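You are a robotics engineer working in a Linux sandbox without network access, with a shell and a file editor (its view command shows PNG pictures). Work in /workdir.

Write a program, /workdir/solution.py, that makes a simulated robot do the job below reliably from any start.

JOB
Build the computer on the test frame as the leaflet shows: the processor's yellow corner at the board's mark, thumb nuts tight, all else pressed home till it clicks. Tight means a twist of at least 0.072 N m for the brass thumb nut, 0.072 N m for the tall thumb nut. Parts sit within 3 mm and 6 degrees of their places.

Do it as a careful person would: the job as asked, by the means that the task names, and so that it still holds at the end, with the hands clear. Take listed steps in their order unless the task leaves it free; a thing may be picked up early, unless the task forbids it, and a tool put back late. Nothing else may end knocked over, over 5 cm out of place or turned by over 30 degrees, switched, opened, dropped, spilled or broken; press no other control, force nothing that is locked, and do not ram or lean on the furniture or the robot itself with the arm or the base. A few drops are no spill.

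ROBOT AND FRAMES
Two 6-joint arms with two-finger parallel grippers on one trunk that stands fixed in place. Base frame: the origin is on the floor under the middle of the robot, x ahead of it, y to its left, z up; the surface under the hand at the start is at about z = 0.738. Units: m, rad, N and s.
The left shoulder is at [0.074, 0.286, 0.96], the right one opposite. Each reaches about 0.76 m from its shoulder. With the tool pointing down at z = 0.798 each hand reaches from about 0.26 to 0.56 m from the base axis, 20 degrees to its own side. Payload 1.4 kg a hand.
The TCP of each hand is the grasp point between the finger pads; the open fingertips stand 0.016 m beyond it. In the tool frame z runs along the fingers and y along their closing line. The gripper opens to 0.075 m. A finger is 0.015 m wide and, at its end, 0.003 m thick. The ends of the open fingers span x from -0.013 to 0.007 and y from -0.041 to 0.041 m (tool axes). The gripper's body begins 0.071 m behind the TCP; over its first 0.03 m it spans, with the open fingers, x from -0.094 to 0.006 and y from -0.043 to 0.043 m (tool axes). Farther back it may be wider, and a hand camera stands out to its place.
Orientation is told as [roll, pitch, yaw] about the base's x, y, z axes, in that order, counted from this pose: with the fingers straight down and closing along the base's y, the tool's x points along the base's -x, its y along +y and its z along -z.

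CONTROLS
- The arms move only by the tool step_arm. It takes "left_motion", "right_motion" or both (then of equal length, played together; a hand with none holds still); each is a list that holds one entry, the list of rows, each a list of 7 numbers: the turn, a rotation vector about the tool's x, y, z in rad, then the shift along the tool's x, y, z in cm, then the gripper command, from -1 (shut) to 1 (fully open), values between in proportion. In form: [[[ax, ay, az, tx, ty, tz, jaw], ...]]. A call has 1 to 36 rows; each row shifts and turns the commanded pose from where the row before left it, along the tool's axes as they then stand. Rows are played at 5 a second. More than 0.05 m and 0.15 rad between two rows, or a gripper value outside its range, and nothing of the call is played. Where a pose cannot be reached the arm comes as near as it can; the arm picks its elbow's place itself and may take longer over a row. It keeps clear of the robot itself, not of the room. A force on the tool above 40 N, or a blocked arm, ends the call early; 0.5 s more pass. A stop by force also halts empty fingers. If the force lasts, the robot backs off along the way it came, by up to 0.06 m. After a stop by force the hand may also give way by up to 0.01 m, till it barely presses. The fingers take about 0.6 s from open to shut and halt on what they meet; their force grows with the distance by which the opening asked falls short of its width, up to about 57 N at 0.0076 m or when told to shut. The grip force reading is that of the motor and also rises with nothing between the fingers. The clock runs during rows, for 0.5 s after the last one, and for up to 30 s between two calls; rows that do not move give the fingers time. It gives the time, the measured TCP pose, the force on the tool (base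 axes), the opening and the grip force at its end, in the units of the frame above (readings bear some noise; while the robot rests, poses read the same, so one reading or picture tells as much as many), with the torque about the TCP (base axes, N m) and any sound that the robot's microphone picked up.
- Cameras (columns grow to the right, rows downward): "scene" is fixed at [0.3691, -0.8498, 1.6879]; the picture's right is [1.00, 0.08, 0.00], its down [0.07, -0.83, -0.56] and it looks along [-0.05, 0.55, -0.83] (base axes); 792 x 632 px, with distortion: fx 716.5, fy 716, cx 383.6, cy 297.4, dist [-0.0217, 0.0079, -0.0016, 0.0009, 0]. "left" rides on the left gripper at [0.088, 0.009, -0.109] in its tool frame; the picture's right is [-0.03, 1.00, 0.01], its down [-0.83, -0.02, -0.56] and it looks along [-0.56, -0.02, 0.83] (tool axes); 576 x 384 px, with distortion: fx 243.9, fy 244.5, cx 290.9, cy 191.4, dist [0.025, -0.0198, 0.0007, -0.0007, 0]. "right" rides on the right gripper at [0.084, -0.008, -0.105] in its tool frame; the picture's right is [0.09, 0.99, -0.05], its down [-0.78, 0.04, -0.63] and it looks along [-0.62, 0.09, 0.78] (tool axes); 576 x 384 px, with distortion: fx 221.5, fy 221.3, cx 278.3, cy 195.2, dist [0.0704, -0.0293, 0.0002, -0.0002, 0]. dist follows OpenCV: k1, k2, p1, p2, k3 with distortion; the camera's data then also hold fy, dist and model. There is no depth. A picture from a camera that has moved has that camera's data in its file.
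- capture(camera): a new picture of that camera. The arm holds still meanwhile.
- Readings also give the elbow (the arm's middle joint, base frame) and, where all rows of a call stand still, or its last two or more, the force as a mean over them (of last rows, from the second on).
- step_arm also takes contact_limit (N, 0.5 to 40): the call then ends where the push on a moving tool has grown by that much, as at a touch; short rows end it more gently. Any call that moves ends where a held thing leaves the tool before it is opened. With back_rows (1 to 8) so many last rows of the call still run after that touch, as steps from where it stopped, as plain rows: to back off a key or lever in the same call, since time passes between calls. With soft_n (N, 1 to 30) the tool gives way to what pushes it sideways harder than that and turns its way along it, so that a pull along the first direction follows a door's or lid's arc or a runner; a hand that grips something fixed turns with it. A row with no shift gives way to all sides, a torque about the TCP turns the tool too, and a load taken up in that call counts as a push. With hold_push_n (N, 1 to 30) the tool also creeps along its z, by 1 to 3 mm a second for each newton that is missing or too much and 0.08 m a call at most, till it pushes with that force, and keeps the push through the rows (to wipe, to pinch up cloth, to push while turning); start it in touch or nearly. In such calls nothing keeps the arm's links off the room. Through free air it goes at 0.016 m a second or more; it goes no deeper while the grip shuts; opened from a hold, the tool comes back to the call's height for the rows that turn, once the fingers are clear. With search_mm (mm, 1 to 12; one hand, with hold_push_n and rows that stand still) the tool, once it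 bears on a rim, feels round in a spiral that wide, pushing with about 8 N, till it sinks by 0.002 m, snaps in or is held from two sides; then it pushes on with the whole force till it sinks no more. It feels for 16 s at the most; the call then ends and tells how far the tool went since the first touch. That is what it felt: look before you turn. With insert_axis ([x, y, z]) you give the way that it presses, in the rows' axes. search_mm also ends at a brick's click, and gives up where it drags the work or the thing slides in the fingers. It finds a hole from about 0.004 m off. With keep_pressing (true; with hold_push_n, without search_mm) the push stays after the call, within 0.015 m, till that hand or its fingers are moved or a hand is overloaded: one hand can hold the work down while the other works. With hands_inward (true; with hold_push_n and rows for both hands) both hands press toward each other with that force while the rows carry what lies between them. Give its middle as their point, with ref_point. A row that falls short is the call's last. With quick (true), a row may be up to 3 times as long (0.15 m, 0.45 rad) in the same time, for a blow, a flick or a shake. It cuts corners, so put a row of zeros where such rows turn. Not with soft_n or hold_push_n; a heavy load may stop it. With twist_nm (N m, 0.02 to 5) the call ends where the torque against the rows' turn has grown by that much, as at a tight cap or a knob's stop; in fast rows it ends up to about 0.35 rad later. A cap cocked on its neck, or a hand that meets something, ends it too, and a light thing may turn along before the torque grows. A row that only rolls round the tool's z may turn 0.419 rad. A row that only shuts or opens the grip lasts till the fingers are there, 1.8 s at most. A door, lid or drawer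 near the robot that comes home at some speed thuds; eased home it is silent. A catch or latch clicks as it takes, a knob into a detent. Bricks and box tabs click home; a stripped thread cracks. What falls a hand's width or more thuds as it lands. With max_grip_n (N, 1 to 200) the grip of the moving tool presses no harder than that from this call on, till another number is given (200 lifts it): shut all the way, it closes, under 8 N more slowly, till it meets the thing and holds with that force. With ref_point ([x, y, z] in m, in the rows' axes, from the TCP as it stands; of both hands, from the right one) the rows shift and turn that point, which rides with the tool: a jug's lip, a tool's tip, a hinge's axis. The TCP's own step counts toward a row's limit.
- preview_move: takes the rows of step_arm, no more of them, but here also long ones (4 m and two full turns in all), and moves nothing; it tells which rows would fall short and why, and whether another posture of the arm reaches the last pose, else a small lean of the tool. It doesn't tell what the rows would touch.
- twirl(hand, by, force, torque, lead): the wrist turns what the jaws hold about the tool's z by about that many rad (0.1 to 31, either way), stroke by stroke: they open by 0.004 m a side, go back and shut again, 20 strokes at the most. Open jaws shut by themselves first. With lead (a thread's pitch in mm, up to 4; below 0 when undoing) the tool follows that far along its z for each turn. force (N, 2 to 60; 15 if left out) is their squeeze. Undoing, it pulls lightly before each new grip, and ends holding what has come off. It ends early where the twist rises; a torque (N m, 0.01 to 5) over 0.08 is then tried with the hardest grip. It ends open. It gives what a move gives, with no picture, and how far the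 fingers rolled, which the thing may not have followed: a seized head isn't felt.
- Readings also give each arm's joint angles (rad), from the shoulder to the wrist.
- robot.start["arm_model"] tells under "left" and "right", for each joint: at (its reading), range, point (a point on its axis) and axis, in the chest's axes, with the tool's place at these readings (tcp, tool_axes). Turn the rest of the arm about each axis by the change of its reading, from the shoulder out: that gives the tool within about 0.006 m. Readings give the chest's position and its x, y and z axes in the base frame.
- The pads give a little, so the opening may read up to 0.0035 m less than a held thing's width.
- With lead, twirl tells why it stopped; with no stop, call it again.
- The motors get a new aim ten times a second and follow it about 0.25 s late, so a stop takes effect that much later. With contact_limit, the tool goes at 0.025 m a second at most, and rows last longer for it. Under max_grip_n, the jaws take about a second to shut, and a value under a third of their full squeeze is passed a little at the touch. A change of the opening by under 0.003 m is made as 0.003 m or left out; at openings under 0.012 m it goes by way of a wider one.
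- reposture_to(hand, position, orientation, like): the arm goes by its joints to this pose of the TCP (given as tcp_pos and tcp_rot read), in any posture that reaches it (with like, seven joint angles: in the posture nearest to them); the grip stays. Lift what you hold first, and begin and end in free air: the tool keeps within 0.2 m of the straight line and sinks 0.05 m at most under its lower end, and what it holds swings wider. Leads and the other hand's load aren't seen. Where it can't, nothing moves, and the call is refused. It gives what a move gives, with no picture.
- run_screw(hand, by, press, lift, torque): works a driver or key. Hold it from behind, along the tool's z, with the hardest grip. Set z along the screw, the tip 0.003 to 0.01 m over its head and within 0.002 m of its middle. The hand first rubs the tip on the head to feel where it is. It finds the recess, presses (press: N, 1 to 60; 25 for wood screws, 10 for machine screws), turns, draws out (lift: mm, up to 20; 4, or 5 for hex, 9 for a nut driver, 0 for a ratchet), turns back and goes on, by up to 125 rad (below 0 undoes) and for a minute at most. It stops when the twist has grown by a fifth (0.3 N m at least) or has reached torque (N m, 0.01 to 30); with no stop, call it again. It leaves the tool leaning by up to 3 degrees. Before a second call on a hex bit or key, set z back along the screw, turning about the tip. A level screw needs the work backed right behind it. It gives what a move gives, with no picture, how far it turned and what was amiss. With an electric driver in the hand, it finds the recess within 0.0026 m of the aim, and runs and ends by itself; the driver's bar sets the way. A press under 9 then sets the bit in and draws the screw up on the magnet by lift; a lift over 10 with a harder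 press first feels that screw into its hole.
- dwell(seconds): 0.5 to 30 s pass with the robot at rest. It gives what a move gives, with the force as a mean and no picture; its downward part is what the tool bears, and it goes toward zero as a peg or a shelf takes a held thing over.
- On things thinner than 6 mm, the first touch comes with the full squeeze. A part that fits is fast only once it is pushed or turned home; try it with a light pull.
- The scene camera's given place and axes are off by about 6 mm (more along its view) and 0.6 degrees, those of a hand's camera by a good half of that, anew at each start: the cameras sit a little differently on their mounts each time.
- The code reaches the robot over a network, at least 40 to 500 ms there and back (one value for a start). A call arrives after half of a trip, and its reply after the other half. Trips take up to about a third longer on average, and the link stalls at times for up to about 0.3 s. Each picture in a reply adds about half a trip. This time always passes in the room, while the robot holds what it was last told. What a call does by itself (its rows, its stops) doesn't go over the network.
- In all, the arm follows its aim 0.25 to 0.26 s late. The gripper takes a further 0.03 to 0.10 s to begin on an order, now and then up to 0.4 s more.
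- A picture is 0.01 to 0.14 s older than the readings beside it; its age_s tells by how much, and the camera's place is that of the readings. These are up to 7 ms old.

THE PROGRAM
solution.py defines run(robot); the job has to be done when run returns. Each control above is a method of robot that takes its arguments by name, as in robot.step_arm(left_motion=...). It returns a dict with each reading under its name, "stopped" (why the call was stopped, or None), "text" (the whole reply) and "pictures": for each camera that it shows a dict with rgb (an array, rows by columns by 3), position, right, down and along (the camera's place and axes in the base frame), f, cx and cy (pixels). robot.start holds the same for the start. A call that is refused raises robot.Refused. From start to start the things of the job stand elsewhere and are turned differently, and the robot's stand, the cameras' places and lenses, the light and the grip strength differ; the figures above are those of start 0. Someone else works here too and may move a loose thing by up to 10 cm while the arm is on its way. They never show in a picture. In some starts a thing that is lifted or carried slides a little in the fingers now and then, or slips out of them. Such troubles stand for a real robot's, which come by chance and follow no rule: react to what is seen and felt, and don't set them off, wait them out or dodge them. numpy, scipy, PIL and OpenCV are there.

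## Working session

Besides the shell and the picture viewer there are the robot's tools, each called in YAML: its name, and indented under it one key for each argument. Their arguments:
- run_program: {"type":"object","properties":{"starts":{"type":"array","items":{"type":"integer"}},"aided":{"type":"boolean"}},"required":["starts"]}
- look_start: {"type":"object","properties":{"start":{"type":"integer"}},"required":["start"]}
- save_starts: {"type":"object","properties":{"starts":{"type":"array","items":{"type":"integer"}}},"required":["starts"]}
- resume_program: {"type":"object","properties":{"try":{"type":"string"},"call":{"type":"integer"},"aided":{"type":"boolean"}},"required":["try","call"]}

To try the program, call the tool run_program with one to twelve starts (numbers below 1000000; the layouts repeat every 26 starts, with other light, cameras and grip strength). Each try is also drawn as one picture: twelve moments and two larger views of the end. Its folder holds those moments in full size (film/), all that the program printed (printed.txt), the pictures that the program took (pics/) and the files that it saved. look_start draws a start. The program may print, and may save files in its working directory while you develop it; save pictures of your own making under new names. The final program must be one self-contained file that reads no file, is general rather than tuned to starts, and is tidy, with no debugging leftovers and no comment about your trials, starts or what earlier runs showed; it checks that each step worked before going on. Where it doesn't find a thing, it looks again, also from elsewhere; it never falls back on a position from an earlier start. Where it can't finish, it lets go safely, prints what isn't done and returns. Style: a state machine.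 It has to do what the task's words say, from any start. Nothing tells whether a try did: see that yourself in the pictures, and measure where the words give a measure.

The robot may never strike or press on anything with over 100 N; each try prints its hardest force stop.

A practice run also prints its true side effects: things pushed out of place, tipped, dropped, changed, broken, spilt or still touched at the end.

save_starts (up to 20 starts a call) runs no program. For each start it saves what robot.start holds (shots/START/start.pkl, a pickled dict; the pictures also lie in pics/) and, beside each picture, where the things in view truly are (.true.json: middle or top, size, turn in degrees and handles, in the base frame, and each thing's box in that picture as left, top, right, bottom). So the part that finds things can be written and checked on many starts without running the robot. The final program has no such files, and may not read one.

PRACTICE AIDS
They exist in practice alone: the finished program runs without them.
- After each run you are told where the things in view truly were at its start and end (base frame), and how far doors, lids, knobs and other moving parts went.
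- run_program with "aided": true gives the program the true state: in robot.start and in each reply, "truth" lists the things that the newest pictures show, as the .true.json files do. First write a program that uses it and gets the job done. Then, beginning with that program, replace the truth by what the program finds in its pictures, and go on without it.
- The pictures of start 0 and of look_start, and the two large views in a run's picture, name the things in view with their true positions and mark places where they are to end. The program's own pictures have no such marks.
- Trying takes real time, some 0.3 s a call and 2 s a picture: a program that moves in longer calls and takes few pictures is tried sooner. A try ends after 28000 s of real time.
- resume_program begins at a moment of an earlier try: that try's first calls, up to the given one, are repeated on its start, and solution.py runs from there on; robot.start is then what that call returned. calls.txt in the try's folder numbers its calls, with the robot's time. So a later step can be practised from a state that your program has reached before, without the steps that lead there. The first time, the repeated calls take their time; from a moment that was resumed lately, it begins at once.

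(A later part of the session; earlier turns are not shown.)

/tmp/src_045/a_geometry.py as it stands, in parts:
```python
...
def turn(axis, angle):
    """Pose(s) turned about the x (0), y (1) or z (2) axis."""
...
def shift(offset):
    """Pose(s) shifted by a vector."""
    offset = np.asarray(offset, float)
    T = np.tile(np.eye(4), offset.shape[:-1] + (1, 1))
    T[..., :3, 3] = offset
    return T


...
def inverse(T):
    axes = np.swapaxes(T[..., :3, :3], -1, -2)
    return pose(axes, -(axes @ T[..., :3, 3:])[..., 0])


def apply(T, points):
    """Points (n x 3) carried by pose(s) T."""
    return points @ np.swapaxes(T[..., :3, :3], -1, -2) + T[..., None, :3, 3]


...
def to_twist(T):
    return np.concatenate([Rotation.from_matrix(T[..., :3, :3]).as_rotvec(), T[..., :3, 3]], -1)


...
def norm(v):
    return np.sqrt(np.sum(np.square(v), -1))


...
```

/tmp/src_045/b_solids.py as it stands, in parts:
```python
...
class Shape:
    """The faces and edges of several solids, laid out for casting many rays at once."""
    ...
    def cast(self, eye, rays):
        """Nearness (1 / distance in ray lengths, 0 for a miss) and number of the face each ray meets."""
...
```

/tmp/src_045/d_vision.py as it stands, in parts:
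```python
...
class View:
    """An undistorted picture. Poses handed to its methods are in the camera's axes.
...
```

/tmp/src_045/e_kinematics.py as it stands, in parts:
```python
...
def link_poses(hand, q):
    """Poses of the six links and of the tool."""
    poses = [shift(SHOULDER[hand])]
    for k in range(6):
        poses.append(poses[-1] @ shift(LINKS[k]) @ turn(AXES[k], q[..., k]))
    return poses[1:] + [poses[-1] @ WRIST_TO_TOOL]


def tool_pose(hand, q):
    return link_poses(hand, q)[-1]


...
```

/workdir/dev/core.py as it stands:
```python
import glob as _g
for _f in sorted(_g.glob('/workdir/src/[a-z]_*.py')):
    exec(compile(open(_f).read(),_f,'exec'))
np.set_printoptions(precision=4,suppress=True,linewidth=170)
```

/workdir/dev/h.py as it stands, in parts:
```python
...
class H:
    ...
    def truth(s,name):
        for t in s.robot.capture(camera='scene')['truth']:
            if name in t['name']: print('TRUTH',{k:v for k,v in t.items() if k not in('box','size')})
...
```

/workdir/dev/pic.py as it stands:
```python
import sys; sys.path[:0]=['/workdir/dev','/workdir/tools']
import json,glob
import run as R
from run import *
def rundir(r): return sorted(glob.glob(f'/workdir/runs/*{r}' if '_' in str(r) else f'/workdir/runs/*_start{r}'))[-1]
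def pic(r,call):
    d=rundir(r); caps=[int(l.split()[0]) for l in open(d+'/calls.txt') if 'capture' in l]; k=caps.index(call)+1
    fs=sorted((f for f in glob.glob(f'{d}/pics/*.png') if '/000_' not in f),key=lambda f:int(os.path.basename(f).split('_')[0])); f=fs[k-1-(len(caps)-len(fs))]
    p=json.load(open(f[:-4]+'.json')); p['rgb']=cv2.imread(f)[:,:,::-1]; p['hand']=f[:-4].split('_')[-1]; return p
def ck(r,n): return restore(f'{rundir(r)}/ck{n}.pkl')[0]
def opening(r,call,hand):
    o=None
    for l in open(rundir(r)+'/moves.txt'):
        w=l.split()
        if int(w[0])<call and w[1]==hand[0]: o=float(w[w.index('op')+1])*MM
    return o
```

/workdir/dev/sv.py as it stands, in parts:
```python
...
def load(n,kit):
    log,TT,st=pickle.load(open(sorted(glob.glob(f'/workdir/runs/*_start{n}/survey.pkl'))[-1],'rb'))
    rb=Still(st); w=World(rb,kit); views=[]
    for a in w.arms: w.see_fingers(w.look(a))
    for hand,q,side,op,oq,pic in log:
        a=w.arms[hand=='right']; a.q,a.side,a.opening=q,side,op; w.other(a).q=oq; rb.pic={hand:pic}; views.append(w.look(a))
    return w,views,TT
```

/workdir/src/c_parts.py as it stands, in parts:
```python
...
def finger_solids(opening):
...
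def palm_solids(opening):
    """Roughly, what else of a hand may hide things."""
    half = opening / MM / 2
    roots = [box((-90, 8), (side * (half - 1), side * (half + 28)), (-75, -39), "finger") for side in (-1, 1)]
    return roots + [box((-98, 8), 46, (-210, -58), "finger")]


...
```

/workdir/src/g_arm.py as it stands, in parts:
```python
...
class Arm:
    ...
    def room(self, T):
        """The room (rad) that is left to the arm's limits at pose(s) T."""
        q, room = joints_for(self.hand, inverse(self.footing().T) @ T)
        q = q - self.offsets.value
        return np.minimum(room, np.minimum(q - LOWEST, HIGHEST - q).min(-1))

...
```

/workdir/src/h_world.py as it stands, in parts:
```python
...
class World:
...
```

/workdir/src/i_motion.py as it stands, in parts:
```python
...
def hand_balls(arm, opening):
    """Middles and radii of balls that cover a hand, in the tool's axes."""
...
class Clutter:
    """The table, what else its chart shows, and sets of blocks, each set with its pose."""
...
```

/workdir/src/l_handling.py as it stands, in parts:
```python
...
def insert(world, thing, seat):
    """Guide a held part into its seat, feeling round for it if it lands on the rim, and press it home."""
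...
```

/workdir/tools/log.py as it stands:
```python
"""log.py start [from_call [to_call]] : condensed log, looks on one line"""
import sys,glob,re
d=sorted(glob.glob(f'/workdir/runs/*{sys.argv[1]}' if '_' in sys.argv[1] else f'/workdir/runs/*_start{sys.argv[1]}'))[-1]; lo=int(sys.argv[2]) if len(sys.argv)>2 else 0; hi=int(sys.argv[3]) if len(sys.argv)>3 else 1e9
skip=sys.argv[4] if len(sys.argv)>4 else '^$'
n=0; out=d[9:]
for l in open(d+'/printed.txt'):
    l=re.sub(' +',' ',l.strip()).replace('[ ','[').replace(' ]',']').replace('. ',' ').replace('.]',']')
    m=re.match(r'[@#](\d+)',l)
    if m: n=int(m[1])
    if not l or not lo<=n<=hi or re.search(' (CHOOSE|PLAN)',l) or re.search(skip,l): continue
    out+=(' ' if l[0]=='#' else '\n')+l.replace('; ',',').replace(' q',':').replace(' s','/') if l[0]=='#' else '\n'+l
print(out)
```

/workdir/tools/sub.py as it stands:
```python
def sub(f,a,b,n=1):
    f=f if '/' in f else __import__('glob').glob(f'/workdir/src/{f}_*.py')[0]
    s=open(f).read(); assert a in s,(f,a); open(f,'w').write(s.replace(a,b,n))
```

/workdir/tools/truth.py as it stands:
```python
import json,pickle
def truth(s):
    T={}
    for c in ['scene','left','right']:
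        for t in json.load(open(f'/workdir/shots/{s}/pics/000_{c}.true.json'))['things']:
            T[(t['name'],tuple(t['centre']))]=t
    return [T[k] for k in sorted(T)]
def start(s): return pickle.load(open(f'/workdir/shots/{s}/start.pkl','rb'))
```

run_program:
  starts: [260,261,263,265]
  aided: true

```text
start 260: the program ran to its end; ended at 3726 s after 2249 calls; force stops 0; side effects: tc card is still touched; picture: runs/048_start260/film.png
truly, at the start (base frame, m): test frame middle [0.433, -0.068, 0.756], turned 169.0 degrees; mainboard middle [0.433, 0.176, 0.753], turned -168.0 degrees; processor middle [0.358, -0.302, 0.751], turned -99.0 degrees; heat sink middle [0.452, -0.297, 0.755], turned -5.0 degrees; brass thumb nut middle [0.326, 0.064, 0.744], turned 63.0 degrees; brass thumb nut middle [0.295, -0.306, 0.744], turned 75.0 degrees; brass thumb nut middle [0.389, 0.335, 0.744], turned -174.0 degrees; brass thumb nut middle [0.474, 0.305, 0.744], turned 100.0 degrees; storage module middle [0.282, -0.409, 0.745], turned -71.0 degrees; tall thumb nut middle [0.32, 0.139, 0.744], turned -120.0 degrees; tall thumb nut middle [0.282, -0.499, 0.744], turned -125.0 degrees; cooling fan middle [0.382, -0.452, 0.745], turned -2.0 degrees; fan guard middle [0.316, -0.597, 0.743], turned -63.0 degrees; memory module middle [0.593, -0.36, 0.757], turned 90.0 degrees; memory module middle [0.624, -0.36, 0.757], turned 90.0 degrees; network card middle [0.466, -0.437, 0.743], turned -17.0 degrees
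truly, at the end (base frame, m): test frame middle [0.425, -0.07, 0.756], turned 169.0 degrees; mainboard middle [0.425, -0.07, 0.778], turned 169.0 degrees; heat sink middle [0.428, -0.082, 0.788], turned -11.0 degrees; brass thumb nut middle [0.512, -0.012, 0.774], turned 89.0 degrees; brass thumb nut middle [0.339, -0.128, 0.774], turned 129.0 degrees; brass thumb nut middle [0.487, -0.136, 0.774], turned 117.0 degrees; brass thumb nut middle [0.367, 0.017, 0.774], turned -179.0 degrees; storage module middle [0.359, -0.073, 0.771], turned -11.0 degrees; tall thumb nut middle [0.469, -0.091, 0.794], turned 89.0 degrees; tall thumb nut middle [0.386, -0.074, 0.794], turned 74.0 degrees; cooling fan middle [0.428, -0.082, 0.806], turned 79.0 degrees; fan guard middle [0.428, -0.082, 0.814], turned -11.0 degrees; memory module middle [0.432, -0.037, 0.781], turned 169.0 degrees; memory module middle [0.436, -0.015, 0.781], turned 169.0 degrees; network card middle [0.205, 0.494, 0.963], turned -36.0 degrees; yellow boot stick middle [0.439, 0.002, 0.788], turned 169.0 degrees

start 261: the program ran to its end; ended at 563 s after 326 calls; force stops 0; side effects: none; picture: runs/048_start261/film.png
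truly, at the start (base frame, m): test frame middle [0.504, 0.085, 0.763], turned -34.0 degrees; mainboard middle [0.606, 0.316, 0.76], turned -6.0 degrees; processor middle [0.381, -0.108, 0.758], turned -103.0 degrees; heat sink middle [0.46, -0.146, 0.762], turned -130.0 degrees; brass thumb nut middle [0.425, 0.3, 0.751], turned -93.0 degrees; brass thumb nut middle [0.479, -0.238, 0.751], turned -34.0 degrees; brass thumb nut middle [0.383, 0.327, 0.751], turned -49.0 degrees; brass thumb nut middle [0.459, 0.424, 0.751], turned -127.0 degrees; storage module middle [0.338, -0.246, 0.752], turned 56.0 degrees; tall thumb nut middle [0.345, -0.19, 0.751], turned -116.0 degrees; tall thumb nut middle [0.466, 0.331, 0.751], turned 175.0 degrees; cooling fan middle [0.415, -0.383, 0.752], turned -30.0 degrees; fan guard middle [0.614, -0.306, 0.75], turned -39.0 degrees; memory module middle [0.626, -0.129, 0.764], turned 71.0 degrees; memory module middle [0.655, -0.139, 0.764], turned 71.0 degrees; network card middle [0.726, -0.249, 0.75], turned -7.0 degrees
truly, at the end (base frame, m):

start 263: the program ran to its end; ended at 604 s after 383 calls; force stops 0; side effects: none; picture: runs/048_start263/film.png
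truly, at the start (base frame, m): test frame middle [0.502, 0.043, 0.754], turned 158.0 degrees; mainboard middle [0.642, 0.385, 0.752], turned -113.0 degrees; processor middle [0.353, -0.167, 0.749], turned 110.0 degrees; heat sink middle [0.764, -0.36, 0.754], turned -78.0 degrees; brass thumb nut middle [0.358, 0.151, 0.743], turned 48.0 degrees; brass thumb nut middle [0.32, 0.167, 0.743], turned 1.0 degrees; brass thumb nut middle [0.459, 0.271, 0.743], turned 85.0 degrees; brass thumb nut middle [0.45, 0.342, 0.743], turned 13.0 degrees; storage module middle [0.435, -0.187, 0.744], turned 176.0 degrees; tall thumb nut middle [0.554, -0.312, 0.743], turned -165.0 degrees; tall thumb nut middle [0.366, -0.342, 0.743], turned 61.0 degrees; cooling fan middle [0.511, -0.391, 0.744], turned 4.0 degrees; fan guard middle [0.41, -0.462, 0.742], turned 41.0 degrees; memory module middle [0.568, -0.198, 0.756], turned 82.0 degrees; memory module middle [0.6, -0.203, 0.756], turned 82.0 degrees; network card middle [0.358, -0.259, 0.742], turned 119.0 degrees
truly, at the end (base frame, m): test frame middle [0.521, 0.045, 0.754], turned 153.0 degrees; mainboard middle [0.52, 0.045, 0.777], turned 153.0 degrees; processor middle [0.353, -0.167, 0.749], turned 110.0 degrees; heat sink middle [0.764, -0.36, 0.754], turned -78.0 degrees; brass thumb nut middle [0.358, 0.151, 0.743], turned 48.0 degrees; brass thumb nut middle [0.32, 0.167, 0.743], turned 1.0 degrees; brass thumb nut middle [0.62, 0.077, 0.773], turned 36.0 degrees; storage module middle [0.435, -0.187, 0.744], turned 176.0 degrees; tall thumb nut middle [0.554, -0.312, 0.743], turned -165.0 degrees; tall thumb nut middle [0.366, -0.342, 0.743], turned 61.0 degrees; cooling fan middle [0.511, -0.391, 0.744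], turned 4.0 degrees; fan guard middle [0.41, -0.462, 0.742], turned 41.0 degrees; memory module middle [0.568, -0.198, 0.756], turned 82.0 degrees; memory module middle [0.6, -0.203, 0.756], turned 82.0 degrees; network card middle [0.358, -0.259, 0.742], turned 119.0 degrees; yellow boot stick middle [0.542, -0.218, 0.762], turned -107.0 degrees

start 265: the program ran to its end; ended at 536 s after 307 calls; force stops 0; side effects: none; picture: runs/048_start265/film.png
truly, at the start (base frame, m): test frame middle [0.476, -0.232, 0.749], turned -119.0 degrees; mainboard middle [0.616, -0.018, 0.747], turned -137.0 degrees; processor middle [0.231, -0.306, 0.745], turned -134.0 degrees; heat sink middle [0.333, -0.639, 0.749], turned 153.0 degrees; brass thumb nut middle [0.19, -0.366, 0.738], turned 71.0 degrees; brass thumb nut middle [0.448, 0.066, 0.738], turned 2.0 degrees; brass thumb nut middle [0.452, 0.132, 0.738], turned -129.0 degrees; brass thumb nut middle [0.619, 0.129, 0.738], turned 99.0 degrees; storage module middle [0.106, -0.472, 0.739], turned 75.0 degrees; tall thumb nut middle [0.274, -0.477, 0.738], turned 110.0 degrees; tall thumb nut middle [0.394, 0.037, 0.738], turned -141.0 degrees; cooling fan middle [0.324, -0.155, 0.739], turned 18.0 degrees; fan guard middle [0.296, -0.411, 0.737], turned 156.0 degrees; memory module middle [0.397, -0.446, 0.751], turned 65.0 degrees; memory module middle [0.425, -0.459, 0.751], turned 65.0 degrees; network card middle [0.523, -0.517, 0.736], turned -57.0 degrees
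truly, at the end (base frame, m): test frame middle [0.477, -0.231, 0.749], turned -119.0 degrees; mainboard middle [0.477, -0.231, 0.771], turned -119.0 degrees; processor middle [0.231, -0.306, 0.745], turned -134.0 degrees; heat sink middle [0.333, -0.639, 0.749], turned 153.0 degrees; brass thumb nut middle [0.19, -0.366, 0.738], turned 71.0 degrees; brass thumb nut middle [0.448, -0.132, 0.767], turned -121.0 degrees; brass thumb nut middle [0.452, 0.132, 0.738], turned -129.0 degrees; brass thumb nut middle [0.619, 0.129, 0.738], turned 99.0 degrees; tall thumb nut middle [0.274, -0.477, 0.738], turned 110.0 degrees; tall thumb nut middle [0.394, 0.037, 0.738], turned -141.0 degrees; cooling fan middle [0.324, -0.155, 0.739], turned 18.0 degrees; fan guard middle [0.296, -0.411, 0.737], turned 156.0 degrees; memory module middle [0.397, -0.446, 0.751], turned 65.0 degrees; memory module middle [0.425, -0.459, 0.751], turned 65.0 degrees; network card middle [0.523, -0.517, 0.736], turned -57.0 degrees; yellow boot stick middle [0.348, -0.456, 0.756], turned -108.0 degrees
```

```bash
cd /workdir; python tools/brief.py 260 261 263 265
```

```text
048_start260
t0 : SURV@2 {scale 0.947 missing ['memory module']}
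t126 mainbo: TAKE@50 1.5 R30[0,74,21]= hcinf INSE@67 pk(11.7,1) CHEC@83 s(0°,0.6,0.8)
t181 brass : FIND@84 {found [320. 67. 747.] up [ 1. -0. 0.] w0.62 c322} TAKE@88 2.3 L55[0,0,14]= hc519 INSE@101 pk(9.6,3.3) CHEC@115 s(1°,0.8,3.5) TIGH@116 {stroke right 30.0 110.0} {twist 7.3 0.137} CHEC@266 s(0°,0.2,1.2) FIND@267 {found [465. 310. 748.] up [ 1. -0. 0.] w0.63 c364} TAKE@271 2.2 L55[0,0,14]= hc580 INSE@284 pk(9.2,9.2,9.1,9.1,9.1,2.9) CHEC@316 s(1°,1.1,3.0) TIGH@317 {stroke left 10.0 200.0} {twist 7.2 0.197} CHEC@414 s(1°,0.2,0.9) FIND@415 {found [ 292. -305. 747.] up [ 1. -0. -0.] w0.63 c279} TAKE@419 2.5 R-50[0,0,14]= hc354 INSE@438 pk(1,8.7,8.9,2.9) CHEC@467 s(7°,2.4,3.3) s(4°,1.6,2.8) TIGH@471 {stroke right 10.0 200.0} {twist 7.2 0.146} CHEC@574 s(0°,0.2,0.2) FIND@575 {found [377. 340. 747.] up [1. 0. 0.] w0.57 c265} TAKE@579 5.3 L90[0,0,14]_L55[0,0,14]= hc428 SET_@595 TAKE@607 2.4 L55[0,0,14]= hc428 INSE@621 pk(3.3) CHEC@633 s(0°,0.7,3.3) TIGH@634 {stroke right 10.0 200.0} {twist 7.2 0.133} CHEC@751 s(0°,0.5,0.6)
t1380 proces: TAKE@752 0.4 R0[0,0,1]= <stopped in row 3 (right hand): the held thing left the tool;> {take: the right arm was stopped: stopped in row 3 (right hand): the he} RECO@765 FIND@773 {found [ 352. -299. 754.] up [-0. -0. 1.] w0.70 c250} TAKE@778 0.5 R10[0,0,1]= hc517 INSE@793 pk(2.2,2,1.5,2,1.9,1.5) CHEC@825 s(1°,0.4,1.5)
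t1495 storag: TAKE@826 0.0 R0[0,0,10]= hcinf INSE@844 pk(0.8) <snap> F15.0 CHEC@862
t1546 heat s: TAKE@862 0.0 R0[0,0,22]= hcinf INSE@876 pk(-0) CHEC@887 s(3°,1.6,0.7) s(1°,0.9,0.2)
t1584 tall t: FIND@890 {found [311. 140. 748.] up [1. 0. 0.] w0.72 c472} TAKE@894 2.7 L55[0,0,30]= hc472 INSE@913 pk(9x:9.9,0.2,9.8,9.5,2.4) CHEC@964 s(1°,1.1,1.6) TIGH@965 {stroke right 10.0 200.0} {twist 7.2 0.156} CHEC@1073 s(0°,0.2,0.1) FIND@1074 {found [ 283. -497. 748.] up [ 1. -0. 0.] w0.68 c507} TAKE@1078 2.2 R-55[0,0,30]= hc507 INSE@1092 pk(9.9,9.7,2.8) CHEC@1112 s(1°,0.3,2.8) TIGH@1113 {stroke right 0.0 200.0} {twist 7.2 0.230} CHEC@1209 s(0°,0.3,-0.0)
t2157 coolin: TAKE@1210 0.1 R0[0,0,8]= <stopped in row 5 (right hand): the held thing left the tool;> {take: the right arm was stopped: stopped in row 5 (right hand): the he} RECO@1223 FIND@1229 {found [ 385. -449. 748.] up [-0. -0. 1.] w0.54 cinf} TAKE@1233 0.0 R0[0,0,8]= {take: the cooling fan is not where it was} RECO@1235 FIND@1239 {found [ 311. -457. 748.] up [-0. -0. 1.] w0.41 cinf} TAKE@1243 0.2 R5[0,0,8]= hcinf INSE@1254 pk(0.9) <snap> F20.0 CHEC@1273
t2265 fan gu: TAKE@1273 0.0 R0[0,0,8]= hcinf INSE@1285 <thud', 'stopped in row 9 (right hand): the held thing left t> {insert: the right arm was stopped: stopped in row 9 (right hand): the } RECO@1286 FIND@1292 {found [ 360. -566. 746.] up [0. 0. 1.] w0.73 cinf} TAKE@1296 0.0 R0[0,0,8]= hcinf INSE@1311 pk(5.5,2.1) <snap> F20.0 CHEC@1334
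t2357 memory: FIND@1334 {found [ 624. -355. 757.] up [-0. 0. 1.] w0.53 c594}
t2366 boot s: TAKE@1338 3.1 R20[0,0,33]_R20[0,0,33]= {loose 74.4 1.3 8.7} hcinf SET_@1359 {slide R 20.0 50.0 [ 19.9 -17. -29.4] inf 2.0 0.5}
t2409 slotte: SLID@1368
t2438 memory: TAKE@1388 3.1 R15[0,0,25]= {loose 71.1 -0.1 14.1} hc984 INSE@1405 pk(7.2,7.3,0.5,2.7) <snap> F24.0 CHEC@1439 TAKE@1439 2.6 R40[0,0,23]= {loose 72.9 -1.1 14.2} hc594 INSE@1457 pk(5.7,5.3,7.2,2.7) <snap> F24.0 CHEC@1490
t2592 boot s: TAKE@1490 0.3 R20[0,0,33]= hcinf INSE@1504 pk(9.7,9.4,8.1) <snap> F30.0 CHEC@1538
t2664 networ: TAKE@1538 6.6 R110[4,26,22]=L60[0,-5,36]= hc5414 HAND@1550 INSE@1576 pk(28x:-0,0.2,-0.1,6.2,-0.8) {insert: the network card does not go into its seat} RECO@1743 INSE@1750 pk(-2.6) {insert: the mainboard does not show where it was} RECO@1766 HAND@1773 HAND@1791 INSE@1818 pk(28x:0.2,0.1,0,-1,-0.9) {insert: the network card does not go into its seat} RECO@1988 INSE@1995 pk(6,6.4,6.1,8.2,-2.7) {insert: the mainboard does not show where it was} RECO@2027 HAND@2034 HAND@2057 INSE@2084 pk(28x:-0.5,-0.5,-0.5,5.9,-1.2) {insert: the network card does not go into its seat} RECO@2242 {END @2249 t3725 real5485}
048_start261
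t0 : SURV@2 {scale 0.932 missing []}
t112 mainbo: TAKE@50 0.9 L30[0,74,21]= hcinf INSE@65 pk(0.2) CHEC@76 s(0°,0.9,1.0)
t156 brass : FIND@77 {found [413. 317. 758.] up [ 1. -0. 0.] w0.63 c617} TAKE@81 4.0 L-50[0,0,14]= hc617 INSE@98 pk(8,8.2,8.6,2.7) CHEC@122 s(2°,0.3,3.2) TIGH@123 {stroke left 0.0 200.0} {twist 7.2 0.138} CHEC@229 s(0°,0.5,-0.9) FIND@230 {found [ 401. -196. 756.] up [ 1. -0. -0.] w0.40 c179} TAKE@234 3.1 L-45[0,0,14]= hc241 INSE@254 pk(7x:9.5,9.5,10,0.4,0.5) CHEC@296 s(0°,0.5,1.3) s(1°,0.7,1.5) s(1°,0.7,1.5) {check: the brass thumb nut does not sit on its seat} RECO@302 FIND@306 {found [506. -13. 757.] up [-0. 0. 1.] w0.60 c18} {plan: no way brings the brass thumb nut to its seat} RECO@312 FIND@316 {found [507. -13. 757.] up [-0. -0. 1.] w0.55 c11} {plan: no way brings the brass thumb nut to its seat} RECO@322 {END @326 t563 real600}
048_start263
t0 : SURV@2 {scale 0.946 missing []}
t112 mainbo: TAKE@50 7.6 L40[0,-36,6]= hcinf INSE@68 pk(0.8) CHEC@81 s(0°,0.6,0.6)
t163 brass : FIND@82 {found [455. 274. 746.] up [ 1. -0. -0.] w0.61 c450} TAKE@86 5.2 L-90[0,0,14]_L55[0,0,14]= hc450 SET_@102 TAKE@112 2.9 L55[0,0,14]= hc450 INSE@126 pk(2.7) CHEC@137 s(2°,0.8,2.2) TIGH@138 {stroke left 40.0 100.0} <stopped in row 9 (left hand): the held thing left the tool; > {tighten: the left arm was stopped: stopped in row 9 (left hand): the h} RECO@239 CHEC@246 s(0°,0.0,0.9) TIGH@247 {stroke left 40.0 100.0} <stopped in row 5 (left hand): the held thing left the tool; > {tighten: the left arm was stopped: stopped in row 5 (left hand): the h} RECO@264 CHEC@271 s(1°,0.3,1.3) TIGH@272 {stroke left 40.0 100.0} <stopped in row 8 (left hand): the held thing left the tool; > {tighten: the left arm was stopped: stopped in row 8 (left hand): the h} RECO@296 CHEC@303 s(0°,0.3,1.3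) TIGH@304 {stroke left 40.0 100.0} <stopped in row 6 (left hand): the held thing left the tool; > {tighten: the left arm was stopped: stopped in row 6 (left hand): the h} RECO@318 CHEC@325 s(1°,0.1,1.7) TIGH@326 {stroke left 40.0 90.0} <stopped in row 8 (left hand): the held thing left the tool; > {tighten: the left arm was stopped: stopped in row 8 (left hand): the h} RECO@339 CHEC@346 s(0°,0.1,1.2) TIGH@347 {stroke left 40.0 90.0} <stopped in row 8 (left hand): the held thing left the tool; > {tighten: the left arm was stopped: stopped in row 8 (left hand): the h} RECO@360 CHEC@367 s(0°,0.3,1.1) TIGH@368 {stroke left 40.0 80.0} <stopped in row 8 (left hand): the held thing left the tool; > {tighten: the left arm was stopped: stopped in row 8 (left hand): the h} RECO@376 {END @383 t604 real649}
048_start265
t0 : SURV@2 {scale 0.943 missing ['storage module', 'processor', 'chip carrier']}
t112 mainbo: TAKE@50 6.4 R40[30,74,21]= hcinf INSE@62 pk(1.4) CHEC@74 s(0°,0.6,0.6)
t156 brass : FIND@75 {found [438. 74. 740.] up [ 1. -0. -0.] w0.59 c231} TAKE@79 2.2 R-45[0,0,14]= hc320 INSE@93 pk(14x:8.8,8.6,8.9,8.5,2) CHEC@158 s(2°,1.0,2.0) TIGH@159 {stroke right 0.0 200.0} {twist 7.2 0.224} CHEC@249 s(0°,0.1,0.8) FIND@250 {found [ 189. -364. 739.] up [ 1. 0. -0.] w0.61 c210} TAKE@254 6.3 R0[0,0,10]_R-45[0,0,14]= {take: the brass thumb nut is not where it was} RECO@256 FIND@261 <right hand out of reach, approached as far as the arm can: r> {find: the right arm was stopped: out of reach} RECO@264 FIND@269 <right hand out of reach, approached as far as the arm can: r> {find: the right arm was stopped: out of reach} RECO@270 FIND@275 <right hand out of reach, approached as far as the arm can: r> {find: the right arm was stopped: out of reach} RECO@278 FIND@283 <right hand out of reach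, approached as far as the arm can: r> {find: the right arm was stopped: out of reach} RECO@286 FIND@291 <right hand out of reach, approached as far as the arm can: r> {find: the right arm was stopped: out of reach} RECO@294 FIND@299 <right hand out of reach, approached as far as the arm can: r> {find: the right arm was stopped: out of reach} RECO@302 {END @307 t536 real570}
```

```bash
cd /workdir && grep '!!' runs/048_start265/printed.txt | head -3; grep '!!' runs/048_start263/printed.txt | head -2; python tools/log.py 265 250 270; cat tools/mv.py; python tools/mv.py 048_start265 254 272; cat src/e_kinematics.py
```

```text
   !! 264 ["right hand out of reach, approached as far as the arm can: row 16 (row 16: the arm would meet the robot's body; short by 0.021 m and 0.035 rad)"]
   !! 270 ["right hand out of reach, approached as far as the arm can: row 10 (row 10: the arm would meet the robot's body; short by 0.022 m and 0.052 rad)"]
   !! 278 ["right hand out of reach, approached as far as the arm can: row 19 (row 19: the arm would meet the robot's body; short by 0.022 m and 0.052 rad)"]
   !! 239 ['stopped in row 9 (left hand): the held thing left the tool; the commanded pose is now the measured one']
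   !! 264 ['stopped in row 5 (left hand): the held thing left the tool; the commanded pose is now the measured one']
runs/048_start265 #250 r mainb:71/3,test:81/29,brass:64/0
sits [-0.4 0.6 -0.2 0.1 0 0.8]
@250 t434 real509 FIND brass thumb nut
found [189 -364 739] up [1 0 -0] w0.61 c210
@254 t442 real516 TAKE brass thumb nut 6.3 R0[0,0,10]_R-45[0,0,14]= #256 r fan g:68/4,slott -,brass NO:20/2
take: the brass thumb nut is not where it was
@256 t449 real520 RECOVER brass thumb nut #261 r mainb:71/5
@261 t456 real523 FIND brass thumb nut
!! 264 ["right hand out of reach, approached as far as the arm can: row 16 (row 16: the arm would meet the robot's body; short by 0.021 m and 0.035 rad)"]
find: the right arm was stopped: out of reach
@264 t464 real527 RECOVER brass thumb nut #269 r mainb:74/20
@269 t470 real531 FIND brass thumb nut
!! 270 ["right hand out of reach, approached as far as the arm can: row 10 (row 10: the arm would meet the robot's body; short by 0.022 m and 0.052 rad)"]
find: the right arm was stopped: out of reach
@270 t473 real533 RECOVER brass thumb nut
import sys; sys.path[:0]=['/workdir/dev']
from core import *
import glob
r=sys.argv[1]; lo,hi=map(int,sys.argv[2:4]); d=sorted(glob.glob(f'/workdir/runs/*{r}' if '_' in r else f'/workdir/runs/*_start{r}'))[-1]; p0=None; q0=None
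for l in open(d+'/moves.txt'):
    w=l.split()
    if not lo<=int(w[0])<=hi: continue
    h='left' if w[1]=='l' else 'right'; q=np.array(w[3:9],float)/1e3; p=tool_pose(h,q)[:3,3]*1e3
    if p0 is None: p0,q0=p,q; print('q',q)
    print(w[0],'%.1f %.1f %.1f'%tuple(p-p0),'dq',*((q-q0)*1e3).round().astype(int),'lag',*w[11:17],*(['b',*w[19:25]] if len(sys.argv)>4 else []),'F',*[round(float(x)) for x in w[-3:]]); q0=q
q [-0.414  0.312  0.817 -0.859 -0.049  0.061]
255 0.0 0.0 0.0 dq 0 0 0 0 0 0 lag -6 13 7 -13 2 6 F 0 0 3
257 -10.7 866.1 192.3 dq 1384 -361 -556 580 92 -40 lag 3 -4 -1 10 8 11 F 2 2 1
258 0.0 0.0 0.0 dq -1384 361 556 -580 -92 40 lag -6 13 6 -13 2 6 F 0 1 3
259 11.4 -2.3 49.0 dq 11 -110 -119 233 2 -7 lag 3 -8 -10 3 7 -6 F 0 -1 -3
260 229.4 83.3 88.6 dq 170 329 -621 20 496 -688 lag 5 10 -8 -13 11 -11 F -6 1 0
262 26.8 -16.5 -8.5 dq -130 39 476 -36 -406 1439 lag -4 16 -1 -8 -6 11 F 0 1 1
264 4.5 10.5 122.2 dq 365 -820 226 165 -432 -843 lag 23 301 313 -633 -35 -27 F 4 0 2
265 -10.8 865.9 192.1 dq 968 201 -517 198 432 59 lag 3 -4 -2 11 8 11 F 1 2 2
266 4.3 10.5 122.3 dq -967 -201 517 -197 -433 -60 lag -1 0 0 -1 0 1 F 3 0 1
267 3.7 10.4 122.3 dq -2 0 0 2 1 1 lag 0 0 0 -2 0 0 F 0 0 -1
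268 244.0 154.9 108.1 dq 394 852 -954 5 -14 146 lag 2 14 -13 5 -8 12 F -6 -4 -2
270 8.0 15.3 123.6 dq -337 -853 954 -8 -9 -155 lag -39 301 311 -634 -13 -17 F 4 2 2
271 -10.8 865.9 192.1 dq 912 202 -517 198 455 68 lag 3 -4 -2 11 8 11 F 2 3 1
272 7.9 15.3 123.5 dq -912 -201 517 -198 -455 -68 lag 0 -1 0 0 0 0 F 4 1 2


# ---------------------------------------------------------------------------------------------
# Arm kinematics
# ---------------------------------------------------------------------------------------------

SHOULDER = {"left": np.array([0.06, 0.3, 0.96]), "right": np.array([0.06, -0.3, 0.96])}
LINKS = [(0, 0, 0), (0.02, 0, 0), (0, 0, 0.264), (0.245, 0, 0.06), (0, 0, -0.074), (0, 0, 0)]
AXES = [2, 1, 1, 1, 0, 2]
DOWN = turn(1, np.pi)
WRIST_TO_TOOL = shift((-0.044, 0, -0.1663)) @ DOWN
LOWEST = np.array([-2.58, -1.536, -1.536, -3.107, -1.536, -2.059])
HIGHEST = np.array([2.58, 2.059, 1.483, -0.035, 1.536, 2.059])
STIFFNESS = np.array([80.0, 80.0, 80.0, 10.0, 10.0, 10.0])
LINK_MASSES = [(1, 1.47, (0, 0, 0.13)), (2, 0.98, (0.12, 0, 0.055)), (3, 0.47, (0, 0, -0.05)),
               (4, 0.4, (0, 0, 0)), (5, 0.75, (0, 0, -0.07))]


def link_poses(hand, q):
    """Poses of the six links and of the tool."""
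    poses = [shift(SHOULDER[hand])]
    for k in range(6):
        poses.append(poses[-1] @ shift(LINKS[k]) @ turn(AXES[k], q[..., k]))
    return poses[1:] + [poses[-1] @ WRIST_TO_TOOL]


def tool_pose(hand, q):
    return link_poses(hand, q)[-1]


def joints_for(hand, T):
    """Joint angles for tool pose(s), and the room (rad) left to the nearest limit."""
    wrist = T @ inverse(WRIST_TO_TOOL)
    x, y, z = np.moveaxis(wrist[..., :3, 3] - SHOULDER[hand], -1, 0)
    swing = np.arctan2(y, x)
    M = turn(2, -swing) @ wrist
    pitch = np.arctan2(M[..., 0, 2], M[..., 2, 2])
    out, up = np.hypot(x, y) - 0.02 + 0.074 * np.sin(pitch), z + 0.074 * np.cos(pitch)
    upper, fore = 0.264, np.hypot(0.245, 0.06)
    cosine = (out ** 2 + up ** 2 - upper ** 2 - fore ** 2) / (2 * upper * fore)
    bend = np.arccos(np.clip(cosine, -1, 1))
    lift = np.arctan2(out, up) - np.arctan2(fore * np.sin(bend), upper + fore * np.cos(bend))
    elbow = bend - np.arctan2(0.245, 0.06)
    q = np.stack([swing, lift, elbow, pitch - lift - elbow, np.arcsin(np.clip(-M[..., 1, 2], -1, 1)),
                  np.arctan2(M[..., 1, 0], M[..., 1, 1])], -1)
    return q, np.minimum(np.minimum(q - LOWEST, HIGHEST - q).min(-1), 0.65 * (0.989 - cosine))


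def jacobian(hand, q):
    """Twist of the tool, in its own axes, for a turn of each joint."""
    poses = link_poses(hand, q)
    return np.stack([adjoint(inverse(poses[6]) @ poses[k])[:, AXES[k]] for k in range(6)], 1)


def gravity_torques(hand, q):
    poses = link_poses(hand, q)
    torques = np.zeros(6)
    for link, mass, middle in LINK_MASSES:
        place = poses[link][:3] @ (*middle, 1)
        for k in range(1, link + 1):
            lever, axis = place - poses[k][:3, 3], poses[k][:3, AXES[k]]
            torques[k] += 9.81 * mass * (lever[0] * axis[1] - lever[1] * axis[0])
    return torques
```

View /workdir/runs/048_start265/film.png

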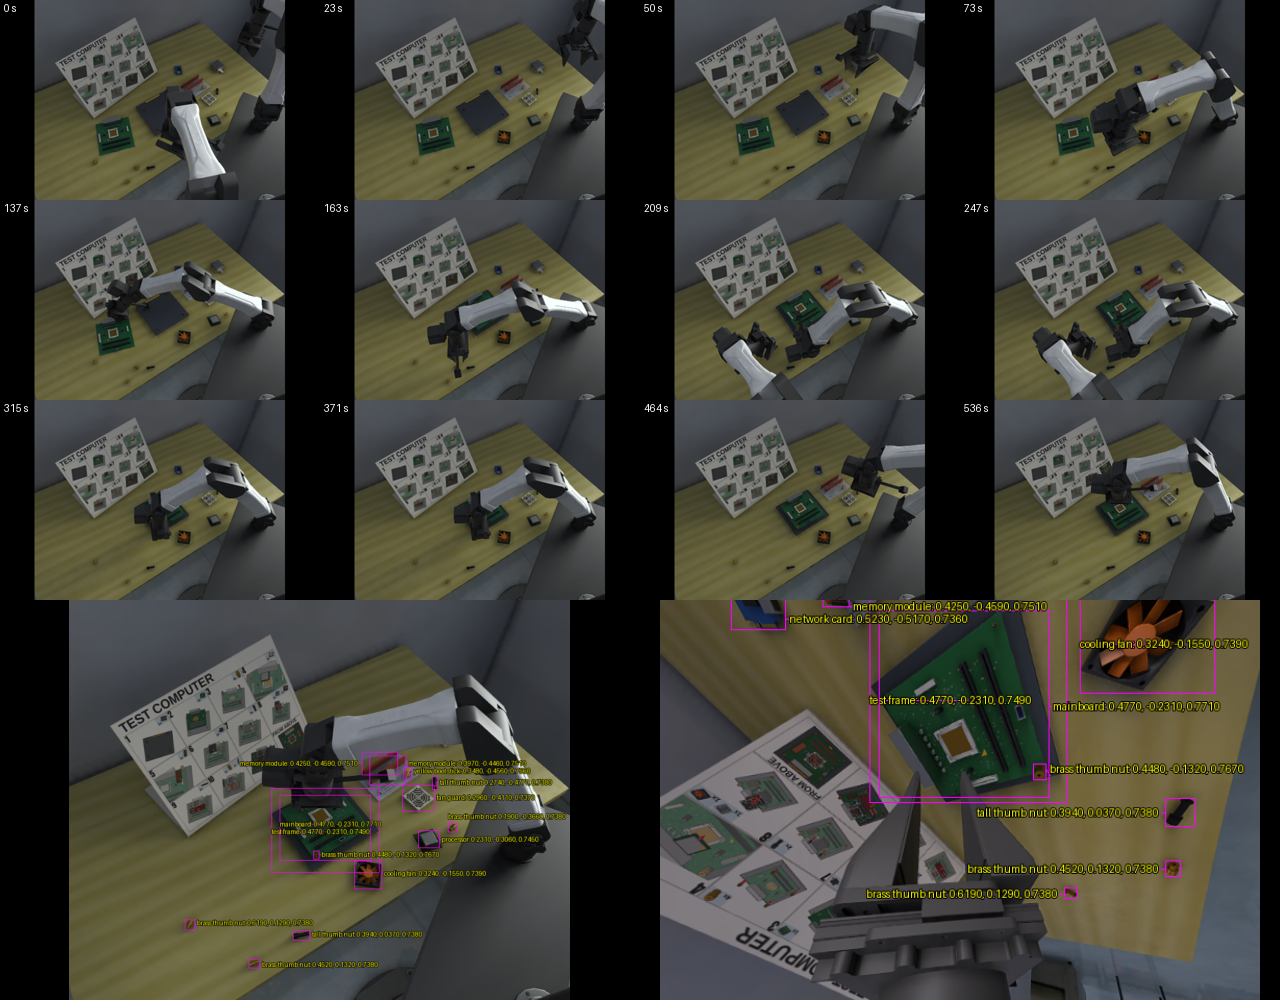

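```bash
cd /workdir && cat > solution.py <<'EOF'
import sys; sys.path[:0]=['/workdir/dev']
from h import *
def run(robot):
    w=World(robot,KIT); rng=np.random.default_rng(0); out=[]
    for arm in w.arms[::-1]:
        balls=hand_balls(arm,.04); sh=SHOULDER[arm.hand]; n=0
        body=Clutter(-np.inf,[(np.eye(4),np.array([[[-0.1,-0.45,0.79],[0.13,0.45,0.85]],[sh-(.035,.035,.11),sh+(.035,.035,.04)]]))])
        while n<(600 if arm.hand=='right' else 150):
            q=rng.uniform([-1.7,-.8,0,-2.5,-.9,-2],[1.7,1.2,1.45,-.05,.9,2]); T=tool_pose(arm.hand,q)
            if T[2,3]<.73 or T[2,2]>-.5: continue
            g=body.gap(T,balls,.1)
            if not -.015<g<.05: continue
            t=to_twist(inverse(arm.command)@T)
            try: r=robot.preview_move(**{arm.hand+'_motion':[[[*t[:3].tolist(),*(t[3:]*100).tolist(),0.]]]})
            except robot.Refused as e: print('ref',e); n+=1; continue
            out.append((arm.hand,q,r['text'],arm.mount.T)); n+=1
    pickle.dump(out,open('prev.pkl','wb'))
    print('\n'*2500)
EOF
```

```text
(no output)
```

run_program:
  starts: [265]
  aided: true

```text
start 265: the program ran to its end; ended at 121 s after 752 calls; force stops 0; side effects: none; picture: runs/049_start265/film.png
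truly, at the start (base frame, m): test frame middle [0.476, -0.232, 0.749], turned -119.0 degrees; mainboard middle [0.616, -0.018, 0.747], turned -137.0 degrees; processor middle [0.231, -0.306, 0.745], turned -134.0 degrees; heat sink middle [0.333, -0.639, 0.749], turned 153.0 degrees; brass thumb nut middle [0.19, -0.366, 0.738], turned 71.0 degrees; brass thumb nut middle [0.448, 0.066, 0.738], turned 2.0 degrees; brass thumb nut middle [0.452, 0.132, 0.738], turned -129.0 degrees; brass thumb nut middle [0.619, 0.129, 0.738], turned 99.0 degrees; storage module middle [0.106, -0.472, 0.739], turned 75.0 degrees; tall thumb nut middle [0.274, -0.477, 0.738], turned 110.0 degrees; tall thumb nut middle [0.394, 0.037, 0.738], turned -141.0 degrees; cooling fan middle [0.324, -0.155, 0.739], turned 18.0 degrees; fan guard middle [0.296, -0.411, 0.737], turned 156.0 degrees; memory module middle [0.397, -0.446, 0.751], turned 65.0 degrees; memory module middle [0.425, -0.459, 0.751], turned 65.0 degrees; network card middle [0.523, -0.517, 0.736], turned -57.0 degrees
truly, at the end (base frame, m): test frame middle [0.476, -0.232, 0.749], turned -119.0 degrees; mainboard middle [0.616, -0.018, 0.747], turned -137.0 degrees; processor middle [0.231, -0.306, 0.745], turned -134.0 degrees; heat sink middle [0.333, -0.639, 0.749], turned 153.0 degrees; brass thumb nut middle [0.19, -0.366, 0.738], turned 71.0 degrees; brass thumb nut middle [0.448, 0.066, 0.738], turned 2.0 degrees; brass thumb nut middle [0.452, 0.132, 0.738], turned -129.0 degrees; brass thumb nut middle [0.619, 0.129, 0.738], turned 99.0 degrees; storage module middle [0.106, -0.472, 0.739], turned 75.0 degrees; tall thumb nut middle [0.274, -0.477, 0.738], turned 110.0 degrees; tall thumb nut middle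 [0.394, 0.037, 0.738], turned -141.0 degrees; cooling fan middle [0.324, -0.155, 0.739], turned 18.0 degrees; fan guard middle [0.296, -0.411, 0.737], turned 156.0 degrees; memory module middle [0.397, -0.446, 0.751], turned 65.0 degrees; memory module middle [0.425, -0.459, 0.751], turned 65.0 degrees; network card middle [0.523, -0.517, 0.736], turned -57.0 degrees
```

```bash
cd /workdir && python - <<'EOF'
import pickle,re,collections
o=pickle.load(open('runs/049_start265/prev.pkl','rb'))
c=collections.Counter(re.sub(r'[-0-9.]+','#',x[2])[:260] for x in o)
for k,v in c.most_common(12): print(v,k)
EOF
```

```text
210 every row is in reach
206 right hand would fall short: row # (row #: the arm would meet the robot's body; short by # m and # rad; no clear posture reaches the last pose from here)
155 right hand would fall short: row # (row #: the arm would meet the robot's body; short by # m and # rad; no clear posture reaches the last pose from here; it does with the tool turned by [#, #, #] rad about the base axes)
47 right hand would fall short: row # (row #: the arm would meet the robot's body; short by # m and # rad; another posture of the arm reaches the last pose)
45 left hand would fall short: row # (row #: the arm would meet the robot's body; short by # m and # rad; no clear posture reaches the last pose from here; it does with the tool turned by [#, #, #] rad about the base axes)
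34 left hand would fall short: row # (row #: the arm would meet the robot's body; short by # m and # rad; no clear posture reaches the last pose from here)
20 left hand would fall short: row # (row #: the arm would meet the robot's body; short by # m and # rad; another posture of the arm reaches the last pose)
9 right hand would fall short: row # (row #: the arm would meet the other arm; short by # m and # rad; no clear posture reaches the last pose from here)
8 right hand would fall short: row # (row #: the arm would meet the other arm; short by # m and # rad; no clear posture reaches the last pose from here; it does with the tool turned by [#, #, #] rad about the base axes)
8 right hand would fall short: row # (row #: joint # at its end (# is at the shoulder); short by # m and # rad; another posture of the arm reaches the last pose)
4 left hand would fall short: row # (row #: joint # at its end (# is at the shoulder); short by # m and # rad; another posture of the arm reaches the last pose)
2 left hand would fall short: row # (row #: joint # at its end (# is at the shoulder); short by # m and # rad; no clear posture reaches the last pose from here; it does with the tool turned by [#, #, #] rad about the base axes)
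```

```bash
cd /workdir && cat > /tmp/fitbody.py <<'EOF'
import sys; sys.path[:0]=['/workdir/dev']
from h import *
from scipy.optimize import minimize
o=pickle.load(open('runs/049_start265/prev.pkl','rb'))
o=[x for x in o if x[2].startswith('every') or ("robot's body" in x[2] and 'no clear' in x[2])]
y=np.array([x[2].startswith('every') for x in o])
class A: pass
B=[];U=[]
for h,q,t,m in o:
    a=A(); a.mount=A(); a.mount.T=m; b=hand_balls(a,.075); p=apply(tool_pose(h,q),b[:,:3]); U.append(apply(inverse(link_poses(h,q)[1]),p)); p[:,1]*=1 if h=='left' else -1; B.append(p)
B=np.array(B); U=np.array(U); R=b[:,3]
def bx(P,lo,hi):
    out=np.maximum(np.array(lo)-P,P-np.array(hi)); return (norm(np.maximum(out,0))+np.minimum(out.max(-1),0)-R).min(-1)
def gaps(p):
    x,yy,z0,z1,r,zt,u=p/1e3
    return np.array([bx(B,(-.1,-yy,z0),(x,yy,z1)),bx(B,(.06-r,.3-r,.8),(.06+r,.3+r,zt)),bx(U,(-u,-u,0),(u,u,.264))])
def loss(p): g=gaps(p).min(0); return np.logaddexp(0,-g*np.where(y,1,-1)/.003).sum()
for x0 in ([170,450,790,850,50,1000,30],[150,400,750,890,70,950,40]):
    r=minimize(loss,np.array(x0,float),method='Powell'); g=gaps(r.x); print(r.x.round(),r.fun); gm=g.min(0)
    print('bad with largest gap',np.sort(gm[~y])[-10:].round(3),'ok with smallest',np.sort(gm[y])[:10].round(3),np.bincount(g.argmin(0)[~y]))
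g=bx(B,(-.1,-.45,.79),(.17,.45,.85)); print(np.sort(g[~y])[-30::3].round(3),np.sort(g[y])[:10].round(3))
EOF
python /tmp/fitbody.py
python - <<'EOF'
import sys; sys.path[:0]=['/workdir/tools']
from truth import truth
for s in range(26):
    L=[(t['name'][:9],round(t['centre'][0]*1e3),round(t['centre'][1]*1e3)) for t in truth(s) if t['centre'][0]<.225]
    if L: print(s,L)
EOF
```

```text
[163. 430. 777. 867.  52. 988.  28.] 189.99298095139648
bad with largest gap [0.01  0.011 0.012 0.012 0.012 0.017 0.021 0.023 0.023 0.027] ok with smallest [-0.018 -0.014 -0.012 -0.011 -0.011 -0.01  -0.01  -0.009 -0.008 -0.007] [344  82  14]
[163. 429. 750. 866.  53. 988.  28.] 190.27713698789086
bad with largest gap [0.011 0.011 0.012 0.012 0.013 0.017 0.022 0.023 0.023 0.028] ok with smallest [-0.017 -0.014 -0.012 -0.011 -0.011 -0.01  -0.009 -0.008 -0.008 -0.007] [343  83  14]
[0.047 0.049 0.053 0.057 0.061 0.07  0.073 0.078 0.086 0.098] [-0.024 -0.023 -0.019 -0.017 -0.016 -0.016 -0.015 -0.013 -0.012 -0.01 ]
2 [('brass thu', 217, -80)]
5 [('brass thu', 190, -366), ('storage m', 106, -472)]
6 [('brass thu', 215, -322)]
10 [('brass thu', 218, 567)]
17 [('storage m', 198, -355)]
```

```bash
cd /workdir && cat >> /tmp/fitbody.py <<'EOF'
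print()
R0=R.copy(); grp=np.r_[np.zeros(40),np.ones(40),np.full(20,2),3,3,3,4,5,5].astype(int)
def gaps2(p):
    global R
    R=R0+p[7:][grp]/1e3; return gaps(p[:7])
def loss2(p): g=gaps2(p).min(0); return np.logaddexp(0,-g*np.where(y,1,-1)/.003).sum()+(p[7:]**2).sum()/100
r=minimize(loss2,np.r_[r.x,np.zeros(6)],method='Powell'); g=gaps2(r.x); print(r.x.round(),r.fun); gm=g.min(0)
print('bad with largest gap',np.sort(gm[~y])[-10:].round(3),'ok with smallest',np.sort(gm[y])[:10].round(3),np.bincount(g.argmin(0)[~y]))
for i in list(np.argsort(np.where(y,-1,gm))[-6:])+list(np.argsort(np.where(y,gm,1))[:6]): T=tool_pose(o[i][0],o[i][1]); print(y[i],(g[:,i]*1e3).round(),(T[:3,3]*1e3).round(),o[i][1].round(2))
EOF
python /tmp/fitbody.py | tail -14
```

```text
[162. 427. 750. 865.  51. 991.  31.   4.   4.   7. -13.  -3.  -5.] 157.7951415084933
bad with largest gap [0.008 0.009 0.01  0.011 0.012 0.017 0.019 0.02  0.021 0.032] ok with smallest [-0.01  -0.009 -0.009 -0.009 -0.008 -0.008 -0.006 -0.006 -0.006 -0.006] [345  81  14]
False [12. 68. 74.] [112. 527. 832.] [ 1.56 -0.34  1.27 -1.33 -0.04  1.77]
False [ 17. 119. 136.] [ 311. -141.  859.] [ 0.9  -0.06  1.04 -1.39 -0.87 -1.6 ]
False [ 19. 190. 190.] [ 14.  63. 904.] [ 1.59  0.08  0.54 -1.15  0.37  0.57]
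False [20. 83. 95.] [ 16.  -7. 923.] [ 1.47 -0.46  1.13 -1.59  0.32 -0.49]
False [21. 59. 72.] [142. -89. 906.] [ 1.05 -0.22  0.74 -0.75  0.35  0.61]
False [ 32. 101. 119.] [ 273. -122.  882.] [ 0.9  -0.19  0.9  -1.19 -0.51 -0.69]
True [ 20. -10.  -4.] [ 107. -384.  939.] [-0.33  0.34  0.69 -0.05 -0.45 -0.17]
True [-9. 33. 48.] [153.  85. 892.] [-1.45 -0.4   1.01 -1.11  0.31 -0.43]
True [-9. 50. 96.] [ 271. -414.  772.] [ 0.11  0.48  1.17 -1.92 -0.79  0.65]
True [15. -9.  5.] [ 142. -310.  902.] [ 0.38  0.14  0.79 -0.26 -0.17  0.27]
True [ -8.  68. 108.] [ 195. -110.  863.] [ 0.25  0.34  0.87 -0.77  0.83 -1.4 ]
True [-8. 18. 47.] [141. 147. 871.] [-0.46 -0.62  1.25 -0.93 -0.85 -1.01]
```

```bash
cd /workdir && python - <<'EOF'
import sys; sys.path.insert(0,'tools')
from sub import sub
sub('i','''CHEST_BEAM = np.array([[-0.1, -0.45, 0.79], [0.17, 0.45, 0.85]])
''','''TRUNK_BLOCKS = np.array([[(-0.1, -0.438, 0.77), (0.173, 0.438, 0.876)], [(-0.1, -0.08, 0.77), (0.18, 0.08, 1.3)],
                         *[(place - (0.06, 0.06, 0.1), place + (0.06, 0.06, 0.04)) for place in SHOULDER.values()]])
''')
sub('i','groups = [(np.eye(4), CHEST_BEAM[None])]','groups = [(np.eye(4), TRUNK_BLOCKS)]')
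EOF
cat > /tmp/cover.py <<'EOF'
import sys; sys.path[:0]=['/workdir/dev','/workdir/tools']
from pic import *
from truth import truth
b,_=ck('048_start265',50); w=b.world
v=View(pic('048_start265',256),1,None)
def poses(arm,S):
    o=np.sign(SHOULDER[arm.hand][1])
    return np.array([shift(SHOULDER[arm.hand])@turn(2,o*be*DEG)@shift((d,0,-0.01))@turn(1,-le*DEG)@turn(0,si*DEG)@turn(2,ro*DEG)@DOWN for be,d,le,si,ro in S])
def cover(P,S):
    n=np.zeros(len(P),int)
    for arm in w.arms:
        hand=Shape(finger_solids(.06)+palm_solids(.06))
        for T in poses(arm,S):
            C=T@arm.mount.T; c=apply(inverse(C),P); u=c[:,:2]/c[:,2:]*235
            ok=(c[:,2]>0)&(abs(u[:,0])<250)&(abs(u[:,1])<160)&(norm(c)<.48)
            eye=arm.mount.T[:3,3]; ok&=hand.cast(eye,apply(inverse(T),P)-eye)[0]<1
            n+=ok
    return n
S=SURVEY+eval(sys.argv[1])
for arm in w.arms: Ts=poses(arm,S); print(arm.room(Ts).round(2),(Clutter(-9,[(np.eye(4),TRUNK_BLOCKS)]).gap(Ts,hand_balls(arm,.06),.1)*1e3).round())
ys=np.arange(.7,-.71,-.05)
for x in np.arange(.8,.04,-.05): print('%.2f'%x,' '.join('%2d'%k for k in cover(np.array([(x,y,.74) for y in ys]),S)))
for s in range(26):
    TT=truth(s); n=cover(np.array([t['centre'] for t in TT]),S); L=[(t['name'][:6],int(k)) for t,k in zip(TT,n) if k<3]
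    if L: print(s,L,end=' ')
EOF
python /tmp/cover.py '[]'
```

```text
Traceback (most recent call last):
  File "/tmp/cover.py", line 4, in <module>
    b,_=ck('048_start265',50); w=b.world
    ^^^
TypeError: cannot unpack non-iterable Builder object
```

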